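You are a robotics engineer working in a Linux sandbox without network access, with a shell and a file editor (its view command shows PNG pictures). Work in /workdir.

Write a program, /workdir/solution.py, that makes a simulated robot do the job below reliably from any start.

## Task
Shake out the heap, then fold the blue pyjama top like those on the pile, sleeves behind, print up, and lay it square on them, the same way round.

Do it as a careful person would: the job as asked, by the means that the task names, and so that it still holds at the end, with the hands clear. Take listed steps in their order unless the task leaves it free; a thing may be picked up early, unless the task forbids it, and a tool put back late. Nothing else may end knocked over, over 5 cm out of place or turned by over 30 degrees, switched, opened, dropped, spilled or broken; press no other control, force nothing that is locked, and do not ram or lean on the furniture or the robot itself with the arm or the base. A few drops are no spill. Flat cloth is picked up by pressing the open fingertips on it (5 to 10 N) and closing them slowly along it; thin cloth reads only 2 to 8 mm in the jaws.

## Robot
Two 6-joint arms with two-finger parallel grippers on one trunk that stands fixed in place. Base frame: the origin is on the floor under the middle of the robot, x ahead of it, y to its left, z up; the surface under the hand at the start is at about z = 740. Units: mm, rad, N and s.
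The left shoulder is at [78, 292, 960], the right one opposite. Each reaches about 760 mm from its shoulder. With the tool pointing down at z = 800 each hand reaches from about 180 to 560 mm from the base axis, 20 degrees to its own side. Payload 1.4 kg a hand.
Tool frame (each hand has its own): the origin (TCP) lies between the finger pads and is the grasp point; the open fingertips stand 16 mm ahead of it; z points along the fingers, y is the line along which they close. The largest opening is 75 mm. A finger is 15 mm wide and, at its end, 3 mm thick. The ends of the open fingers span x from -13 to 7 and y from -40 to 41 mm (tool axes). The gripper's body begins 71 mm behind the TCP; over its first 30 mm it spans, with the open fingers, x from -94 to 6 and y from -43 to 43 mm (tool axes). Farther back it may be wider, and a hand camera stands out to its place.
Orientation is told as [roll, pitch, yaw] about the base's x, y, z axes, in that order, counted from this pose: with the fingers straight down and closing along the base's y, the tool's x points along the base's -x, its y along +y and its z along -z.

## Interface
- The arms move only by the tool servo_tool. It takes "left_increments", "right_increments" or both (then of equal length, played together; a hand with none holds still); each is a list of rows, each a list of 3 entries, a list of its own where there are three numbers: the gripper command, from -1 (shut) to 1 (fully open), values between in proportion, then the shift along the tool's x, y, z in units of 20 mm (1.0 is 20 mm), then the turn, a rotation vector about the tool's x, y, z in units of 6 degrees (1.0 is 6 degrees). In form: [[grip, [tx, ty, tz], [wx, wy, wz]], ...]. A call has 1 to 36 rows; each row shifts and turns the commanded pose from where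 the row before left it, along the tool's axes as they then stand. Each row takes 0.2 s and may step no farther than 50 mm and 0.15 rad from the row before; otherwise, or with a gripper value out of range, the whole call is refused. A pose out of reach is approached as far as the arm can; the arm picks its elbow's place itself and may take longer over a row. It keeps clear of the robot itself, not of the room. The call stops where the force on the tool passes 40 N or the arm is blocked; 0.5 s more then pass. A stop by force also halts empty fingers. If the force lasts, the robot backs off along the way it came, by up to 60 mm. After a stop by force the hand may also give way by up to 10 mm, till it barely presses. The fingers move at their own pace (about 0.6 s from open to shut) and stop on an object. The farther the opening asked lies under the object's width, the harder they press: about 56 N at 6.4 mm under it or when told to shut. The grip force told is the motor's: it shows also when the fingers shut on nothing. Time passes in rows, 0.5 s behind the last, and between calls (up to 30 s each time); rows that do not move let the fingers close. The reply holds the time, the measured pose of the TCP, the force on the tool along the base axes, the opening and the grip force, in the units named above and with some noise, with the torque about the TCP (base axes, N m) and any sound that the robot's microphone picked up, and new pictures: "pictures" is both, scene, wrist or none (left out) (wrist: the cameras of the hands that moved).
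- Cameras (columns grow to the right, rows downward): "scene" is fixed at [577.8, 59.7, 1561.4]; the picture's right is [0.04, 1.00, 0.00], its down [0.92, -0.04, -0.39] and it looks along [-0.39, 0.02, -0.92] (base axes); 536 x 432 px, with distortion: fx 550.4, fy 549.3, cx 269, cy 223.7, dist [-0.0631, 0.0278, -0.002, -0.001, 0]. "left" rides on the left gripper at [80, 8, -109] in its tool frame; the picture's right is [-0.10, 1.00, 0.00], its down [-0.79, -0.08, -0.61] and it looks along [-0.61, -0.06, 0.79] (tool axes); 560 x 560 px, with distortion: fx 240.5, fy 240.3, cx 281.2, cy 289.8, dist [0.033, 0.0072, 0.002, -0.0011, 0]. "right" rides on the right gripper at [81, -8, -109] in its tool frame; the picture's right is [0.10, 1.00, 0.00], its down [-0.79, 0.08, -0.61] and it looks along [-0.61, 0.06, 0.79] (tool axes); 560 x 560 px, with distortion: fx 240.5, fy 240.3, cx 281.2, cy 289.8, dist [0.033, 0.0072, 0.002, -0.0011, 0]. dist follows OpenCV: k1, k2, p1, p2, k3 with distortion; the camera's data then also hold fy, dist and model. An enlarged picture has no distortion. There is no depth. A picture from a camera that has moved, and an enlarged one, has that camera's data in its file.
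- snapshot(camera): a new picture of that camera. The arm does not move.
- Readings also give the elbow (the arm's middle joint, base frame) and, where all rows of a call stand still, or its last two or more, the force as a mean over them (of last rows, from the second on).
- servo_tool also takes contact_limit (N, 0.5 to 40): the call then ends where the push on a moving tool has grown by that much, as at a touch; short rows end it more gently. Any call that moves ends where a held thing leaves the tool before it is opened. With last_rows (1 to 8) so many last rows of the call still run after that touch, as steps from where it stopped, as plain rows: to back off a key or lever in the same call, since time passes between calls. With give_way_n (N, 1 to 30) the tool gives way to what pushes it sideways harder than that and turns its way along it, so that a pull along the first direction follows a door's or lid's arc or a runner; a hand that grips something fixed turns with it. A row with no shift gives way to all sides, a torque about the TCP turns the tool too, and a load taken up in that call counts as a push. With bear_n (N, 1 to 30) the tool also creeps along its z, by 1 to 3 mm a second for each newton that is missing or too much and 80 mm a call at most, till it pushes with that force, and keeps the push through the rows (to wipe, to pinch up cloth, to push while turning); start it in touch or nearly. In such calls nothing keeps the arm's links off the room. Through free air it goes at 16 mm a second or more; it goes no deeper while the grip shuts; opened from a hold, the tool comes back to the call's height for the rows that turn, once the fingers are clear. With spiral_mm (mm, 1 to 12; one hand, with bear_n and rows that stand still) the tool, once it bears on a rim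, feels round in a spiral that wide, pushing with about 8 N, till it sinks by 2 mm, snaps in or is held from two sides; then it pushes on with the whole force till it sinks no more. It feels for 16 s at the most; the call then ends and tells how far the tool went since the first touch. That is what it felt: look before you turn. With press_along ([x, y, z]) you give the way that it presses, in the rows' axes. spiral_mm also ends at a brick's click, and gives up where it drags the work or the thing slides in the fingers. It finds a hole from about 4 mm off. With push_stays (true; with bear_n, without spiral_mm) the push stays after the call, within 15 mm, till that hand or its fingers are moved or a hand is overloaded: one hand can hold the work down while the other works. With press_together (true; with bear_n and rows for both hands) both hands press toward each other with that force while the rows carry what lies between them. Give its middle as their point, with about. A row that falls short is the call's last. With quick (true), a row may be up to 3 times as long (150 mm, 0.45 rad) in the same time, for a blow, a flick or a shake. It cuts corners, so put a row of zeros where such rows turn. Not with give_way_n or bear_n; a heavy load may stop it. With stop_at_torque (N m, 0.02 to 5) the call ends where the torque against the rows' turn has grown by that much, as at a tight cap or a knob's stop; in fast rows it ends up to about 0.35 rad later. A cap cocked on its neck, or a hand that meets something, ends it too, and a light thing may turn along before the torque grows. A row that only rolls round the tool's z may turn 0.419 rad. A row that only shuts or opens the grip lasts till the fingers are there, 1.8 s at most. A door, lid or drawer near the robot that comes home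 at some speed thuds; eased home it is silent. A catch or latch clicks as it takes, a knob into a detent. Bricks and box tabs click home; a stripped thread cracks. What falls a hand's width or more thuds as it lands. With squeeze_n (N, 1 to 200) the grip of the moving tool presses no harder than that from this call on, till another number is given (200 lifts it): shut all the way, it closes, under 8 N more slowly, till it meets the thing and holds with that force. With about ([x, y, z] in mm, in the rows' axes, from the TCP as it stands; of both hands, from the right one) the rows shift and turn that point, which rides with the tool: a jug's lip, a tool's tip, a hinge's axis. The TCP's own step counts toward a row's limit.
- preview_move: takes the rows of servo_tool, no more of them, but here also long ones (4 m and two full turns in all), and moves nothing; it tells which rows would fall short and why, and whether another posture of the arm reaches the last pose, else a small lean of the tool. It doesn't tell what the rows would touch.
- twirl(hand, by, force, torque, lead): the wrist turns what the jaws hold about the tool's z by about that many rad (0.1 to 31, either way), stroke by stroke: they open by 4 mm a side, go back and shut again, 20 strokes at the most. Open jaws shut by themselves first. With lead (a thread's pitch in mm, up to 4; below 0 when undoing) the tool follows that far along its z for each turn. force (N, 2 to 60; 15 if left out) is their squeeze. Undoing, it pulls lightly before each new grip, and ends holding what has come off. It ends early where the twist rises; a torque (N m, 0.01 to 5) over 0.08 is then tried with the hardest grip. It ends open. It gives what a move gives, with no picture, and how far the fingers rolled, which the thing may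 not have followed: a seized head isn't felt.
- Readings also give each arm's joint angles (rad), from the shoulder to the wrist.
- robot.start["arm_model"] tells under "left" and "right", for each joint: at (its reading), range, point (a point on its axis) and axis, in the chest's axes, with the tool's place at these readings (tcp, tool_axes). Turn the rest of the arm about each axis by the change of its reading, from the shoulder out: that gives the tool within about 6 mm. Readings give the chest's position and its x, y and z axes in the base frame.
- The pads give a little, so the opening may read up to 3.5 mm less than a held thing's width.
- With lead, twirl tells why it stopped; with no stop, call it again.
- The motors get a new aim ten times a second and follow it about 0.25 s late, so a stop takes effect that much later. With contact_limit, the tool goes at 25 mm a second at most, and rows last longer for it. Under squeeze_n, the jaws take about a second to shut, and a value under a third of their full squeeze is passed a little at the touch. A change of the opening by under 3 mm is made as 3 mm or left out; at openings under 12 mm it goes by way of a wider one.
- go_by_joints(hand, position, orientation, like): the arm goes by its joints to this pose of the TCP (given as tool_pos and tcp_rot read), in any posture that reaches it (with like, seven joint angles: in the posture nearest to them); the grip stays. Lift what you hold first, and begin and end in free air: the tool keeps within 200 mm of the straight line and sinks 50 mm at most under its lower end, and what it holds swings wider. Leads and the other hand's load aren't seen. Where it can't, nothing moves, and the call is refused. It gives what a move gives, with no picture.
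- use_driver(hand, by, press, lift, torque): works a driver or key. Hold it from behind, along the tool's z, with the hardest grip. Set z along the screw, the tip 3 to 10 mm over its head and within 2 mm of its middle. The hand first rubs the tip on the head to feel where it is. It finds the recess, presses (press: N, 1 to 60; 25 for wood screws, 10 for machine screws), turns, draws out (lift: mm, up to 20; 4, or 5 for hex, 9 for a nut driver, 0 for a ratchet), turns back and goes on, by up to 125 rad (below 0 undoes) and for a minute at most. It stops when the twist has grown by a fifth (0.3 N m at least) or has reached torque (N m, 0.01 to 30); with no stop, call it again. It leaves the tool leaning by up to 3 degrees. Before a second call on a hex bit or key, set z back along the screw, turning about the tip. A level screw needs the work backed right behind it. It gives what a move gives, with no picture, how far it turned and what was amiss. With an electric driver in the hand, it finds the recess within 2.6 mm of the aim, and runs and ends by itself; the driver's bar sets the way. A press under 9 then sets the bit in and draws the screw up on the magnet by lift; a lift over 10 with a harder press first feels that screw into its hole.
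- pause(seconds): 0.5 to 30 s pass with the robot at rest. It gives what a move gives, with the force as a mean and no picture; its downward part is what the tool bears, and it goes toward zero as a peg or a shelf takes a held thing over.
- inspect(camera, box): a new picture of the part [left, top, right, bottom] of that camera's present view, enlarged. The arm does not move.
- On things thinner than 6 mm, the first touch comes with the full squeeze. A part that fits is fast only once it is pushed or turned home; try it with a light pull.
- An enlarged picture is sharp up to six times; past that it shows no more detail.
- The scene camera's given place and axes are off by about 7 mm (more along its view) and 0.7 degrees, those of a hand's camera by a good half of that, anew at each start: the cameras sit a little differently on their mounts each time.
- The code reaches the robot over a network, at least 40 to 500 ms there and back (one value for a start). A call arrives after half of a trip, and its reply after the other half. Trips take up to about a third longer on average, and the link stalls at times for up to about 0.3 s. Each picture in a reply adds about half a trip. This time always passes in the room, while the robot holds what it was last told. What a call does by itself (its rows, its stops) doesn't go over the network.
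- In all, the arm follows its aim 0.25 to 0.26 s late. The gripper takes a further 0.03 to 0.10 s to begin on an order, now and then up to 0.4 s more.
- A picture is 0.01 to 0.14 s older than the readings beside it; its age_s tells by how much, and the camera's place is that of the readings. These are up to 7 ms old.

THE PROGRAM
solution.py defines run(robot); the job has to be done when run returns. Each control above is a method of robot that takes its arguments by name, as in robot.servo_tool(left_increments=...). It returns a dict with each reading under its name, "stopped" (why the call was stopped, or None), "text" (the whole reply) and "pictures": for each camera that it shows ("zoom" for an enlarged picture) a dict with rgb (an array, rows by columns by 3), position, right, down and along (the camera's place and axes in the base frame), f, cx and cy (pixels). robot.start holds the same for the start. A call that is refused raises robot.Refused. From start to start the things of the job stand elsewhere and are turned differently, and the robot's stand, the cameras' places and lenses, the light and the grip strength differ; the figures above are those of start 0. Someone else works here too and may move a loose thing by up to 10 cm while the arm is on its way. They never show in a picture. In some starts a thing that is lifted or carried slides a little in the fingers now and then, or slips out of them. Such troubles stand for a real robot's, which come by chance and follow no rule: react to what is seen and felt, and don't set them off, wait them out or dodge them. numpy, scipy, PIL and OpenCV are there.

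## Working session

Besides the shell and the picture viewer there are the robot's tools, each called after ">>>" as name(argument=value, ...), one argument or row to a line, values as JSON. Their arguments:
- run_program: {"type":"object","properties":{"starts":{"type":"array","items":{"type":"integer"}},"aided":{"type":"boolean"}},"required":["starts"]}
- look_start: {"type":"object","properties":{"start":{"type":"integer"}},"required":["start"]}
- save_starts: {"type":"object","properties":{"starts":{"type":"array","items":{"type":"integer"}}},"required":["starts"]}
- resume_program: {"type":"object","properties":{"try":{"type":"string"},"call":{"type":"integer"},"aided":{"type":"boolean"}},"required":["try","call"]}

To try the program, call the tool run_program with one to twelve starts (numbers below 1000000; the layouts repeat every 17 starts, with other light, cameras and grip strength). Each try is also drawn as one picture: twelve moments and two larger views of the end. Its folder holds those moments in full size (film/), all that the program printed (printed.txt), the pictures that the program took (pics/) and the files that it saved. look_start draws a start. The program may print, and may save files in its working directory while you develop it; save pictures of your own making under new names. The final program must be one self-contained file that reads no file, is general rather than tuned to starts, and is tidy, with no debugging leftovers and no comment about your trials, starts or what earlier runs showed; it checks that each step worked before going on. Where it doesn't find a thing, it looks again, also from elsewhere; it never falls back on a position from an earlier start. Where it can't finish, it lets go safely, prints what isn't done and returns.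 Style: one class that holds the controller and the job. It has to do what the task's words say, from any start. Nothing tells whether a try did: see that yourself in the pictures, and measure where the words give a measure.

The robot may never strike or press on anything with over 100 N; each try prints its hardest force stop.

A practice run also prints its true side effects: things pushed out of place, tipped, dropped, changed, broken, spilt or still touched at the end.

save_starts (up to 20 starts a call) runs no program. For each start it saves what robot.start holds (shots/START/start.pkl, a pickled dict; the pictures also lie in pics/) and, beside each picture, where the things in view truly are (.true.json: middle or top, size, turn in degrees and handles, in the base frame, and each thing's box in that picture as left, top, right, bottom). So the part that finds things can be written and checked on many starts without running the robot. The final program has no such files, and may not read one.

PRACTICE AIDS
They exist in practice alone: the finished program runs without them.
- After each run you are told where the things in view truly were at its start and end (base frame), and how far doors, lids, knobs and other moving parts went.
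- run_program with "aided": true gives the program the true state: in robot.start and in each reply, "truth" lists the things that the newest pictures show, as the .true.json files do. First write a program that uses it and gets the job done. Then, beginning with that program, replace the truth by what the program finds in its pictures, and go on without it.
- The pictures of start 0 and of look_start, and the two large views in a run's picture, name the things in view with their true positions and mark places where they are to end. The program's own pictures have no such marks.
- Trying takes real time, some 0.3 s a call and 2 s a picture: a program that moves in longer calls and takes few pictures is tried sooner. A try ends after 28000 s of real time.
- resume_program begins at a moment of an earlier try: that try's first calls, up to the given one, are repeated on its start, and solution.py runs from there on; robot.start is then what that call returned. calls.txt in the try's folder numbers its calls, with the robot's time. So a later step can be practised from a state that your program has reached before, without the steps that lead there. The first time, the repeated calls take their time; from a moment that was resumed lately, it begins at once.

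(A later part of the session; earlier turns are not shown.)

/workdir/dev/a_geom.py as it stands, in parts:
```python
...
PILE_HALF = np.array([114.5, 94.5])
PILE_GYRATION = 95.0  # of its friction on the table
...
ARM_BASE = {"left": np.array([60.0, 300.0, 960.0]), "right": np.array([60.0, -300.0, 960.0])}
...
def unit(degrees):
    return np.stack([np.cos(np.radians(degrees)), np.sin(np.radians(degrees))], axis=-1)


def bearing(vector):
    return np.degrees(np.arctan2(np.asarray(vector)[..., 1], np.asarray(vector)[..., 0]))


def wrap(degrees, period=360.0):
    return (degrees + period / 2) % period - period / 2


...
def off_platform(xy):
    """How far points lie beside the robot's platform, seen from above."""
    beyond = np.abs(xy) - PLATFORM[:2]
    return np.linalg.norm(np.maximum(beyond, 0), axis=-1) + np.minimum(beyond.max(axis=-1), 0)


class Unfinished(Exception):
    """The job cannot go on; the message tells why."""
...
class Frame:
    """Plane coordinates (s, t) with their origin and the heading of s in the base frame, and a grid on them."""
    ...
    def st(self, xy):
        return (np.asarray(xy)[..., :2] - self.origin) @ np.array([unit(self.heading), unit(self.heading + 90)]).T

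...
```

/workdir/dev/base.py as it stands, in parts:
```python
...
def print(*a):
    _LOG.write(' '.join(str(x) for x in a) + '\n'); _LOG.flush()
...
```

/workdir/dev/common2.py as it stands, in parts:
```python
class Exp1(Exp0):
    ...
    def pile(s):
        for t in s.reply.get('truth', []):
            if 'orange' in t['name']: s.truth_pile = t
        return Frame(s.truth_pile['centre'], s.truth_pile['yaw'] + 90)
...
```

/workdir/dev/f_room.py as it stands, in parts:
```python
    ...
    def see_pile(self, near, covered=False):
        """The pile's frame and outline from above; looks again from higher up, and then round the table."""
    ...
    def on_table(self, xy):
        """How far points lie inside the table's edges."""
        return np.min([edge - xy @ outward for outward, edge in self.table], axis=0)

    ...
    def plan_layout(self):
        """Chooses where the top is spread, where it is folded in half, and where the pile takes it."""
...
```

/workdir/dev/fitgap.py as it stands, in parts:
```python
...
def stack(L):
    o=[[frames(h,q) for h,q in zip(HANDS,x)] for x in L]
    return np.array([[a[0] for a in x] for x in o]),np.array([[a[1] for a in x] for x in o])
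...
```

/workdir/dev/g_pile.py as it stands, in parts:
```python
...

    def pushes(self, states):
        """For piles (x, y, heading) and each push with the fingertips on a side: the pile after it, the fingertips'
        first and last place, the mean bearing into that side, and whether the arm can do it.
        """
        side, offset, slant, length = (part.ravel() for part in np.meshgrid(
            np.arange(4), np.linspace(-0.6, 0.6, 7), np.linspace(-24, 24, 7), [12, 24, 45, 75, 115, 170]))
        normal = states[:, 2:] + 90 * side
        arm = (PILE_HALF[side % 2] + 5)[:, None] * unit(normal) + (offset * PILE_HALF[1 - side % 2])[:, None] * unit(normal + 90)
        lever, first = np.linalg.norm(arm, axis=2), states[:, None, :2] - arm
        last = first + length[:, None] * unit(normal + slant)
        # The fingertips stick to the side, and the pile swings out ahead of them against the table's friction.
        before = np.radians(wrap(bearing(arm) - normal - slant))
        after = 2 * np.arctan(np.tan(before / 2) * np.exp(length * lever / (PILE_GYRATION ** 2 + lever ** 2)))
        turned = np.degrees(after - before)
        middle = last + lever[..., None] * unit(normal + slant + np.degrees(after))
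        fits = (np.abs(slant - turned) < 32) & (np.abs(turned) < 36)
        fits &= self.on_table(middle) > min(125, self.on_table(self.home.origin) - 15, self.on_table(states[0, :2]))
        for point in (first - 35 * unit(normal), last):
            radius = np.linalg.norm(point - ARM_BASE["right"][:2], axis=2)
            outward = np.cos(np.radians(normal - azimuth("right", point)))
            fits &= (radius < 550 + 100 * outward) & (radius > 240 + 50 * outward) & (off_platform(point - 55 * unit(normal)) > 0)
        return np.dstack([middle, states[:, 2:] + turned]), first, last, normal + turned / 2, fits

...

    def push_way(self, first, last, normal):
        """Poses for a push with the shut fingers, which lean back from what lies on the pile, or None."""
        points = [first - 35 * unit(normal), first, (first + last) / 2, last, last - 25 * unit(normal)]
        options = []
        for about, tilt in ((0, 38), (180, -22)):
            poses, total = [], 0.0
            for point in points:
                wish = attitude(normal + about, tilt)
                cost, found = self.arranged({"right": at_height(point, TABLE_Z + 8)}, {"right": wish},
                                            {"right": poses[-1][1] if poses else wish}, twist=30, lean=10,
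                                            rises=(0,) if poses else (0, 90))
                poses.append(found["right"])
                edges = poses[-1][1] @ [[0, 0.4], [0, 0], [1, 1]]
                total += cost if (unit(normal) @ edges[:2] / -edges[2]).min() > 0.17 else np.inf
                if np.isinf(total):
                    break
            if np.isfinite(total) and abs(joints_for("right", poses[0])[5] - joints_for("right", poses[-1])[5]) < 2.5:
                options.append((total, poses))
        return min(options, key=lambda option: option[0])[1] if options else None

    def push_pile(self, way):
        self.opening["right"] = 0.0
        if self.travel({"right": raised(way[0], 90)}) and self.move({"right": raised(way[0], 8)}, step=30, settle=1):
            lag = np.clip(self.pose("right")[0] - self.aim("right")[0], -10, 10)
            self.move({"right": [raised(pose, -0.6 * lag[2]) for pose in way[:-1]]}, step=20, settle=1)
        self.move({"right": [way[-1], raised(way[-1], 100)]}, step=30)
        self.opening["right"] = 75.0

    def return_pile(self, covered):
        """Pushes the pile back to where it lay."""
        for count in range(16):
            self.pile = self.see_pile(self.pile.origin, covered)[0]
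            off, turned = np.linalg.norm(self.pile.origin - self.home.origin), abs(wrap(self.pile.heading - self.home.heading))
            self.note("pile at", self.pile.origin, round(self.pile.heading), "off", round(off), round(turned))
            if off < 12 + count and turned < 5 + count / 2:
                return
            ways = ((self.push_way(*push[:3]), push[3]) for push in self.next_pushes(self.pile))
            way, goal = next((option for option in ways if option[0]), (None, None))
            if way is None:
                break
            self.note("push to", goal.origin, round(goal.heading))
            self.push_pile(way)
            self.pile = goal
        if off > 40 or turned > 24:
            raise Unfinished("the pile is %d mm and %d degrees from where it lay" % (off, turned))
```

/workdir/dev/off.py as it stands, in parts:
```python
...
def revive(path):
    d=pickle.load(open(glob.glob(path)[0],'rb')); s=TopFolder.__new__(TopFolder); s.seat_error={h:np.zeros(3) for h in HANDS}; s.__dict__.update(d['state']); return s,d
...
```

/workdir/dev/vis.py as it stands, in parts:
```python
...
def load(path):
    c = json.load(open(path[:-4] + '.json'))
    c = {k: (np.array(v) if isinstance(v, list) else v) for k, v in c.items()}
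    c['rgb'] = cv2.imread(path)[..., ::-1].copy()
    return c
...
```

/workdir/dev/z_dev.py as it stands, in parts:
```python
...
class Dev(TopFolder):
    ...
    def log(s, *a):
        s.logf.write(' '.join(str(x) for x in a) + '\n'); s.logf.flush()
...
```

```bash
cd /workdir; export OMP_NUM_THREADS=1; python3 - <<'E'
s=open('dev/g_pile.py').read()
i=s.index('    def pushes('); j=s.index('    def push_way(')
s=s[:i]+'''    def pushes(self, states, kinds):
        """For piles (x, y, heading) and pushes on a side (offsets along it, slants, lengths): the piles after them,
        the fingertips' first and last places, the mean bearings into the side, and whether the arm can do them.
        """
        side, offset, slant, length = (part.ravel() for part in np.meshgrid(np.arange(4), *kinds))
        normal = states[0, 2] + 90 * side
        arm = (PILE_HALF[side % 2] + 5)[:, None] * unit(normal) + (offset * PILE_HALF[1 - side % 2])[:, None] * unit(normal + 90)
        lever, first = np.linalg.norm(arm, axis=1), states[:, None, :2] - arm
        last = first + length[:, None] * unit(normal + slant)
        # The fingertips stick to the side, and the pile swings out ahead of them against the table's friction.
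        before = np.radians(wrap(bearing(arm) - normal - slant))
        after = 2 * np.arctan(np.tan(before / 2) * np.exp(length * lever / (PILE_GYRATION ** 2 + lever ** 2)))
        turned = np.degrees(after - before)
        middle = last + lever[:, None] * unit(normal + slant + np.degrees(after))
        fits = (np.abs(slant - turned) < 36) & (np.abs(turned) < 40)
        fits = fits & (self.on_table(middle) > np.minimum(110, self.on_table(states[:, None, :2]) + 1))
        for point in (first - 35 * unit(normal), last):
            radial = point - ARM_BASE["right"][:2]
            radius = np.linalg.norm(radial, axis=2)
            outward = (radial * unit(normal)).sum(axis=2) / radius
            fits &= (radius < 550 + 100 * outward) & (radius > 240 + 50 * outward) & (off_platform(point - 55 * unit(normal)) > 0)
        return np.dstack([middle, states[:, 2:] + turned]), first, last, normal + turned / 2, fits

    def misplacement(self, states):
        """How bad it is to leave piles (x, y, heading) as they lie, in pushes."""
        off = np.linalg.norm(states[..., :2] - self.home.origin, axis=-1)
        return np.minimum((off / 14) ** 2 + (wrap(states[..., 2] - self.home.heading) / 8) ** 2, 60)

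    def push_costs(self):
        """A function that tells for piles (x, y, heading) about how many pushes it takes to bring them home."""
        home = np.array([*self.home.origin, self.home.heading])
        here = np.array([*self.pile.origin, home[2] + wrap(self.pile.heading - home[2])])
        cell, border = np.array([20.0, 20.0, 7.5]), np.array([8, 8, 5])
        low = np.floor(np.minimum(here - home, 0) / cell) - border
        shape = (np.ceil(np.maximum(here - home, 0) / cell) + border - low + 1).astype(int)
        states = home + (np.moveaxis(np.indices(shape), 0, -1) + low) * cell

        def indices(states):
            return np.moveaxis(np.dstack([states[..., :2] - home[:2], wrap(states[..., 2] - home[2])]) / cell - low, -1, 0)

        targets = []
        for layer in states.transpose(2, 0, 1, 3):
            outcomes, *_, fits = self.pushes(layer.reshape(-1, 3), ([-0.75, -0.4, 0, 0.4, 0.75], [-20, 0, 20], [40, 90, 160]))
            targets.append(np.ravel_multi_index(indices(outcomes).round().astype(int), shape, mode="clip").astype(np.int32) * fits)
        staying = costs = self.misplacement(states)
        for _ in range(9):
            likely = ndimage.gaussian_filter(costs, 0.5, mode="constant", cval=60.0)
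            moving = np.stack([likely.ravel()[layer].min(axis=1) for layer in targets], axis=1).reshape(shape)
            costs = np.minimum(staying, 1 + moving)
        return lambda states: np.minimum(self.misplacement(states) + 0.5,
                                         ndimage.map_coordinates(likely, indices(states), order=1, cval=60.0))

'''+s[j:]
i=s.index('    def return_pile(')
s=s[:i]+'''    def next_push(self, pile, costs):
        """The best push for the pile, as the hand's way and the frame that it leads to; None if none is worth it."""
        state = np.array([[*pile.origin, pile.heading]])
        outcomes, firsts, lasts, normals, fits = self.pushes(
            state, (np.linspace(-0.75, 0.75, 11), np.linspace(-24, 24, 9), [15, 25, 40, 60, 90, 125, 160]))
        values = np.where(fits, 1 + costs(outcomes), np.inf)[0]
        for index in np.argsort(values)[:30]:
            way = values[index] < self.misplacement(state)[0] and self.push_way(firsts[0, index], lasts[0, index], normals[index])
            if way:
                return way, Frame(outcomes[0, index], outcomes[0, index, 2])
        return None

    def return_pile(self, covered):
        """Pushes the pile back to where it lay."""
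        self.pile = self.see_pile(self.pile.origin, covered)[0]
        costs = self.push_costs()
        for _ in range(16):
            self.note("pile at", self.pile.origin, round(self.pile.heading), "off", self.home.st(self.pile.origin), round(wrap(self.pile.heading - self.home.heading)))
            push = self.next_push(self.pile, costs)
            if push is None:
                break
            self.note("push to", push[1].origin, round(push[1].heading))
            self.push_pile(push[0])
            self.pile = self.see_pile(push[1].origin, covered)[0]
        off, turned = np.linalg.norm(self.pile.origin - self.home.origin), abs(wrap(self.pile.heading - self.home.heading))
        if off > 40 or turned > 24:
            raise Unfinished("the pile is %d mm and %d degrees from where it lay" % (off, turned))
'''
open('dev/g_pile.py','w').write(s)
E
cat > tmp/pushsim.py <<'E'
exec(open('/workdir/dev/off.py').read())
LY=pickle.load(open('tmp/layouts.pkl','rb')); rng=np.random.default_rng(int(sys.argv[2]))
for k in eval(sys.argv[1]):
    s,d=revive(f'tmp/sv{k}.pkl'); s.table=LY[k]['table']; h=LY[k]['home']; s.home=Frame(h,h[2]); s.plan_layout(); s.pile=s.pile_at; t0=time.time(); costs=s.push_costs(); t1=time.time()-t0
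    pw=s.push_way; last=[]
    def rec(*a): last.append(a); return pw(*a)
    s.push_way=rec
    for rep in range(3):
      P=s.pile_at; log=[]
      for n in range(14):
        M=Frame(P.origin+rng.normal(0,4,2),P.heading+rng.normal(0,2)); last.clear(); p=s.next_push(M,costs)
        if not p: log.append(f'end({len(last)})'); break
        a,b=last[-1][:2]; v=(b-a)/np.linalg.norm(b-a); c=P.origin-a; rho=rng.uniform(75,125); ln=np.linalg.norm(b-a)+rng.normal(0,5); l=np.linalg.norm(c)
        f0=np.radians(wrap(bearing(c)-bearing(v))); f1=2*np.arctan(np.tan(f0/2)*np.exp(ln*l/(rho**2+l*l)))
        P=Frame(a+v*ln+l*unit(bearing(v)+np.degrees(f1)),P.heading+np.degrees(f1-f0))
        log.append(f"{len(last)-1 or ''}:{np.linalg.norm(b-a):.0f}>{np.linalg.norm(P.origin-s.home.origin):.0f}/{wrap(P.heading-s.home.heading):.0f}")
      print(k,'%.1f'%costs(np.array([[[*s.pile.origin,s.pile.heading]]]))[0,0],len(log)-1,' '.join(log),'cpu',round(t1))
E
python3 tmp/pushsim.py 'range(0,9)' 1 > tmp/o1 & python3 tmp/pushsim.py 'range(9,17)' 1; wait; cat tmp/o1
```

```text
9 24.8 10 :90>123/-83 :60>75/-71 :60>37/-60 :40>23/-50 :40>23/-45 :40>41/-34 :15>51/-30 :15>61/-26 :15>73/-24 :15>90/-25 end(0) cpu 1
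9 24.8 12 :40>177/-88 :60>131/-79 :90>54/-64 :40>35/-57 :25>28/-53 :40>29/-46 :40>46/-36 :15>55/-33 :15>64/-30 :15>75/-28 :15>79/-29 :15>88/-33 end(0) cpu 1
9 24.8 10 :40>174/-85 :60>127/-76 :60>82/-64 :60>54/-53 :40>50/-44 :40>53/-36 :15>60/-32 :25>75/-24 :15>88/-20 :15>102/-20 end(0) cpu 1
10 8.8 6 :160>293/-85 :90>236/-67 :125>310/-32 :160>178/-10 :160>35/-8 :40>5/1 end(0) cpu 2
10 8.8 5 :160>300/-84 :90>228/-70 :90>265/-49 :160>163/-8 :160>14/5 end(0) cpu 2
10 8.8 5 :160>293/-85 :90>251/-63 :125>326/-28 :160>178/-7 :160>18/-2 end(0) cpu 2
11 9.9 7 :60>437/-97 :160>285/-103 :90>344/-91 :90>274/-73 :160>174/-43 :125>79/-16 :90>8/1 end(0) cpu 1
11 9.9 7 :60>436/-98 :160>280/-100 1:90>352/-87 :90>289/-69 :160>196/-27 :160>57/-4 :60>9/1 end(0) cpu 1
11 9.9 7 :60>433/-97 :160>282/-106 :125>357/-79 :125>246/-65 :160>133/-42 :160>31/-8 :40>10/-1 end(0) cpu 1
12 8.3 7 :160>201/-49 :90>132/-31 :90>194/-13 :160>320/14 :90>235/23 :160>81/13 :90>12/5 end(0) cpu 1
12 8.3 6 :160>208/-48 :90>142/-32 :90>203/-10 :125>116/17 :125>20/-3 :25>2/-2 end(0) cpu 1
12 8.3 5 :60>404/-57 :160>251/-59 :160>93/-41 :125>89/-17 :90>11/-7 end(0) cpu 1
13 10.1 6 :160>242/-87 :90>192/-70 :90>235/-47 :90>175/-31 :125>63/-23 :90>15/-2 end(0) cpu 1
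13 10.1 6 :160>242/-87 :90>199/-69 :90>248/-46 :125>147/-21 :160>14/-17 :40>13/-9 end(0) cpu 1
13 10.1 5 :60>449/-93 :160>290/-85 :90>252/-64 :160>153/-21 :160>4/-3 end(0) cpu 1
14 8.5 5 :60>499/-44 :160>344/-51 :160>191/-36 :160>91/-17 :125>13/9 end(0) cpu 1
14 8.5 6 :60>515/-47 :160>358/-55 :160>236/-29 :160>110/-1 :90>21/3 :25>4/-1 end(0) cpu 1
14 8.5 6 :60>504/-47 :160>364/-58 :160>216/-39 :90>154/-25 :160>37/7 :40>9/3 end(0) cpu 1
15 8.9 6 :125>547/-56 :160>382/-54 :160>232/-48 :60>194/-40 :160>74/-8 :90>12/5 end(0) cpu 1
15 8.9 6 :60>486/-58 :160>331/-63 :125>254/-38 :160>92/-23 :125>21/-4 :25>8/2 end(0) cpu 1
15 8.9 6 :90>526/-52 :160>376/-61 :160>230/-51 :125>165/-16 :160>15/-6 :25>7/-4 end(0) cpu 1
16 25.4 4 :60>613/-42 :160>504/-58 :160>559/-54 :160>434/-46 end(30) cpu 2
16 25.4 9 :90>572/-49 :160>459/-53 :60>480/-59 :160>534/-48 :160>421/-42 2:160>289/-17 :160>129/-15 :125>35/-11 :40>5/-4 end(0) cpu 2
16 25.4 8 :60>609/-40 :160>520/-58 :160>590/-49 :160>455/-58 :160>328/-51 :160>206/-19 :160>68/-9 1:90>9/9 end(14) cpu 2
0 7.7 6 :160>151/-63 :90>79/-47 :60>104/-34 :160>218/-0 :160>78/-12 :90>10/7 end(0) cpu 1
0 7.7 6 :160>168/-66 :125>58/-58 :125>109/-34 :160>226/2 :160>74/14 :90>8/3 end(0) cpu 1
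0 7.7 3 :160>157/-66 :125>95/-33 :125>9/-9 end(0) cpu 1
1 8.4 6 :160>522/-76 3:160>411/-40 :160>294/-49 :160>141/-37 :160>27/-14 :25>8/-11 end(0) cpu 3
1 8.4 6 :90>690/-69 :160>554/-72 :160>405/-56 :160>252/-44 :160>106/-19 :125>8/1 end(0) cpu 3
1 8.4 7 :90>694/-65 :160>556/-66 :160>406/-52 :160>246/-55 :125>145/-33 :160>15/-5 :25>3/-1 end(0) cpu 3
2 16.4 7 :60>585/-1 :125>502/-10 :90>520/-15 :160>375/-25 :160>246/-17 :160>92/-16 :90>11/-6 end(0) cpu 1
2 16.4 7 :60>585/-2 :160>488/-18 :125>515/-16 :160>383/-15 :160>267/-14 :160>156/23 :160>7/7 end(0) cpu 1
2 16.4 8 :60>587/-5 :125>503/-19 :160>375/-19 :60>393/-28 :160>281/-20 :125>183/3 :160>28/4 :25>10/3 end(0) cpu 1
3 8.2 4 :90>378/-43 :160>223/-36 :125>104/-31 :160>13/9 end(0) cpu 1
3 8.2 6 :60>351/-43 :160>184/-49 :90>146/-32 :60>174/-18 :160>68/15 :90>10/4 end(0) cpu 1
3 8.2 6 :60>355/-42 :160>188/-53 :125>96/-35 :90>144/-13 :125>38/5 :40>5/0 end(0) cpu 1
4 7.7 5 :60>416/-46 :160>255/-57 :160>161/-20 :160>15/-6 :25>15/-6 end(0) cpu 1
4 7.7 5 :60>421/-47 :160>267/-52 :160>123/-34 :60>147/-19 :160>4/-7 end(0) cpu 1
4 7.7 8 :60>417/-45 :160>254/-54 :160>100/-53 :125>156/-29 :60>184/-13 :125>98/13 :125>27/-5 :25>13/-7 end(0) cpu 1
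5 9.6 8 :60>523/-59 :160>372/-67 :160>239/-49 :125>322/-17 :160>170/0 :160>18/-4 :40>22/5 :15>19/6 end(0) cpu 1
5 9.6 7 :60>524/-60 :160>362/-69 :125>262/-54 :60>234/-38 :160>92/-18 :125>26/-5 :25>15/-4 end(0) cpu 1
5 9.6 7 :60>525/-56 :160>364/-64 :125>262/-56 :40>251/-46 :125>139/-25 :160>31/-8 :25>10/-6 end(0) cpu 1
6 8.7 6 :125>367/-66 :160>199/-67 :125>78/-59 :160>30/-27 :90>28/-7 :40>2/1 end(0) cpu 1
6 8.7 5 :90>319/-73 :160>164/-76 :125>71/-52 :160>22/-11 :25>11/-8 end(0) cpu 1
6 8.7 7 :90>312/-81 :160>151/-77 :90>83/-65 :40>61/-56 :125>13/-25 :90>49/-8 :40>24/0 end(0) cpu 1
7 14.4 7 :60>571/-59 :160>446/-66 2:125>453/-39 :160>330/-12 :160>204/-2 :160>56/4 :60>13/4 end(0) cpu 2
7 14.4 7 :90>592/-51 :160>474/-60 :160>365/-63 :160>237/-29 :90>163/-22 :90>107/-14 :125>9/1 end(0) cpu 2
7 14.4 7 :125>598/-53 :160>483/-59 :160>357/-69 5:160>263/-32 :160>144/-18 27:40>155/-10 :160>10/-3 end(0) cpu 2
8 9.7 6 :60>403/-98 :160>266/-108 :125>357/-85 :160>212/-65 :160>114/-24 :160>12/5 end(0) cpu 1
8 9.7 7 :60>404/-98 :160>259/-108 :125>141/-89 :160>220/-60 :160>101/-28 :125>28/1 :15>28/-2 end(0) cpu 1
8 9.7 7 :60>399/-92 :160>255/-100 :125>332/-76 :160>246/-48 :125>149/-28 :160>43/-7 :40>3/-5 end(0) cpu 1
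```

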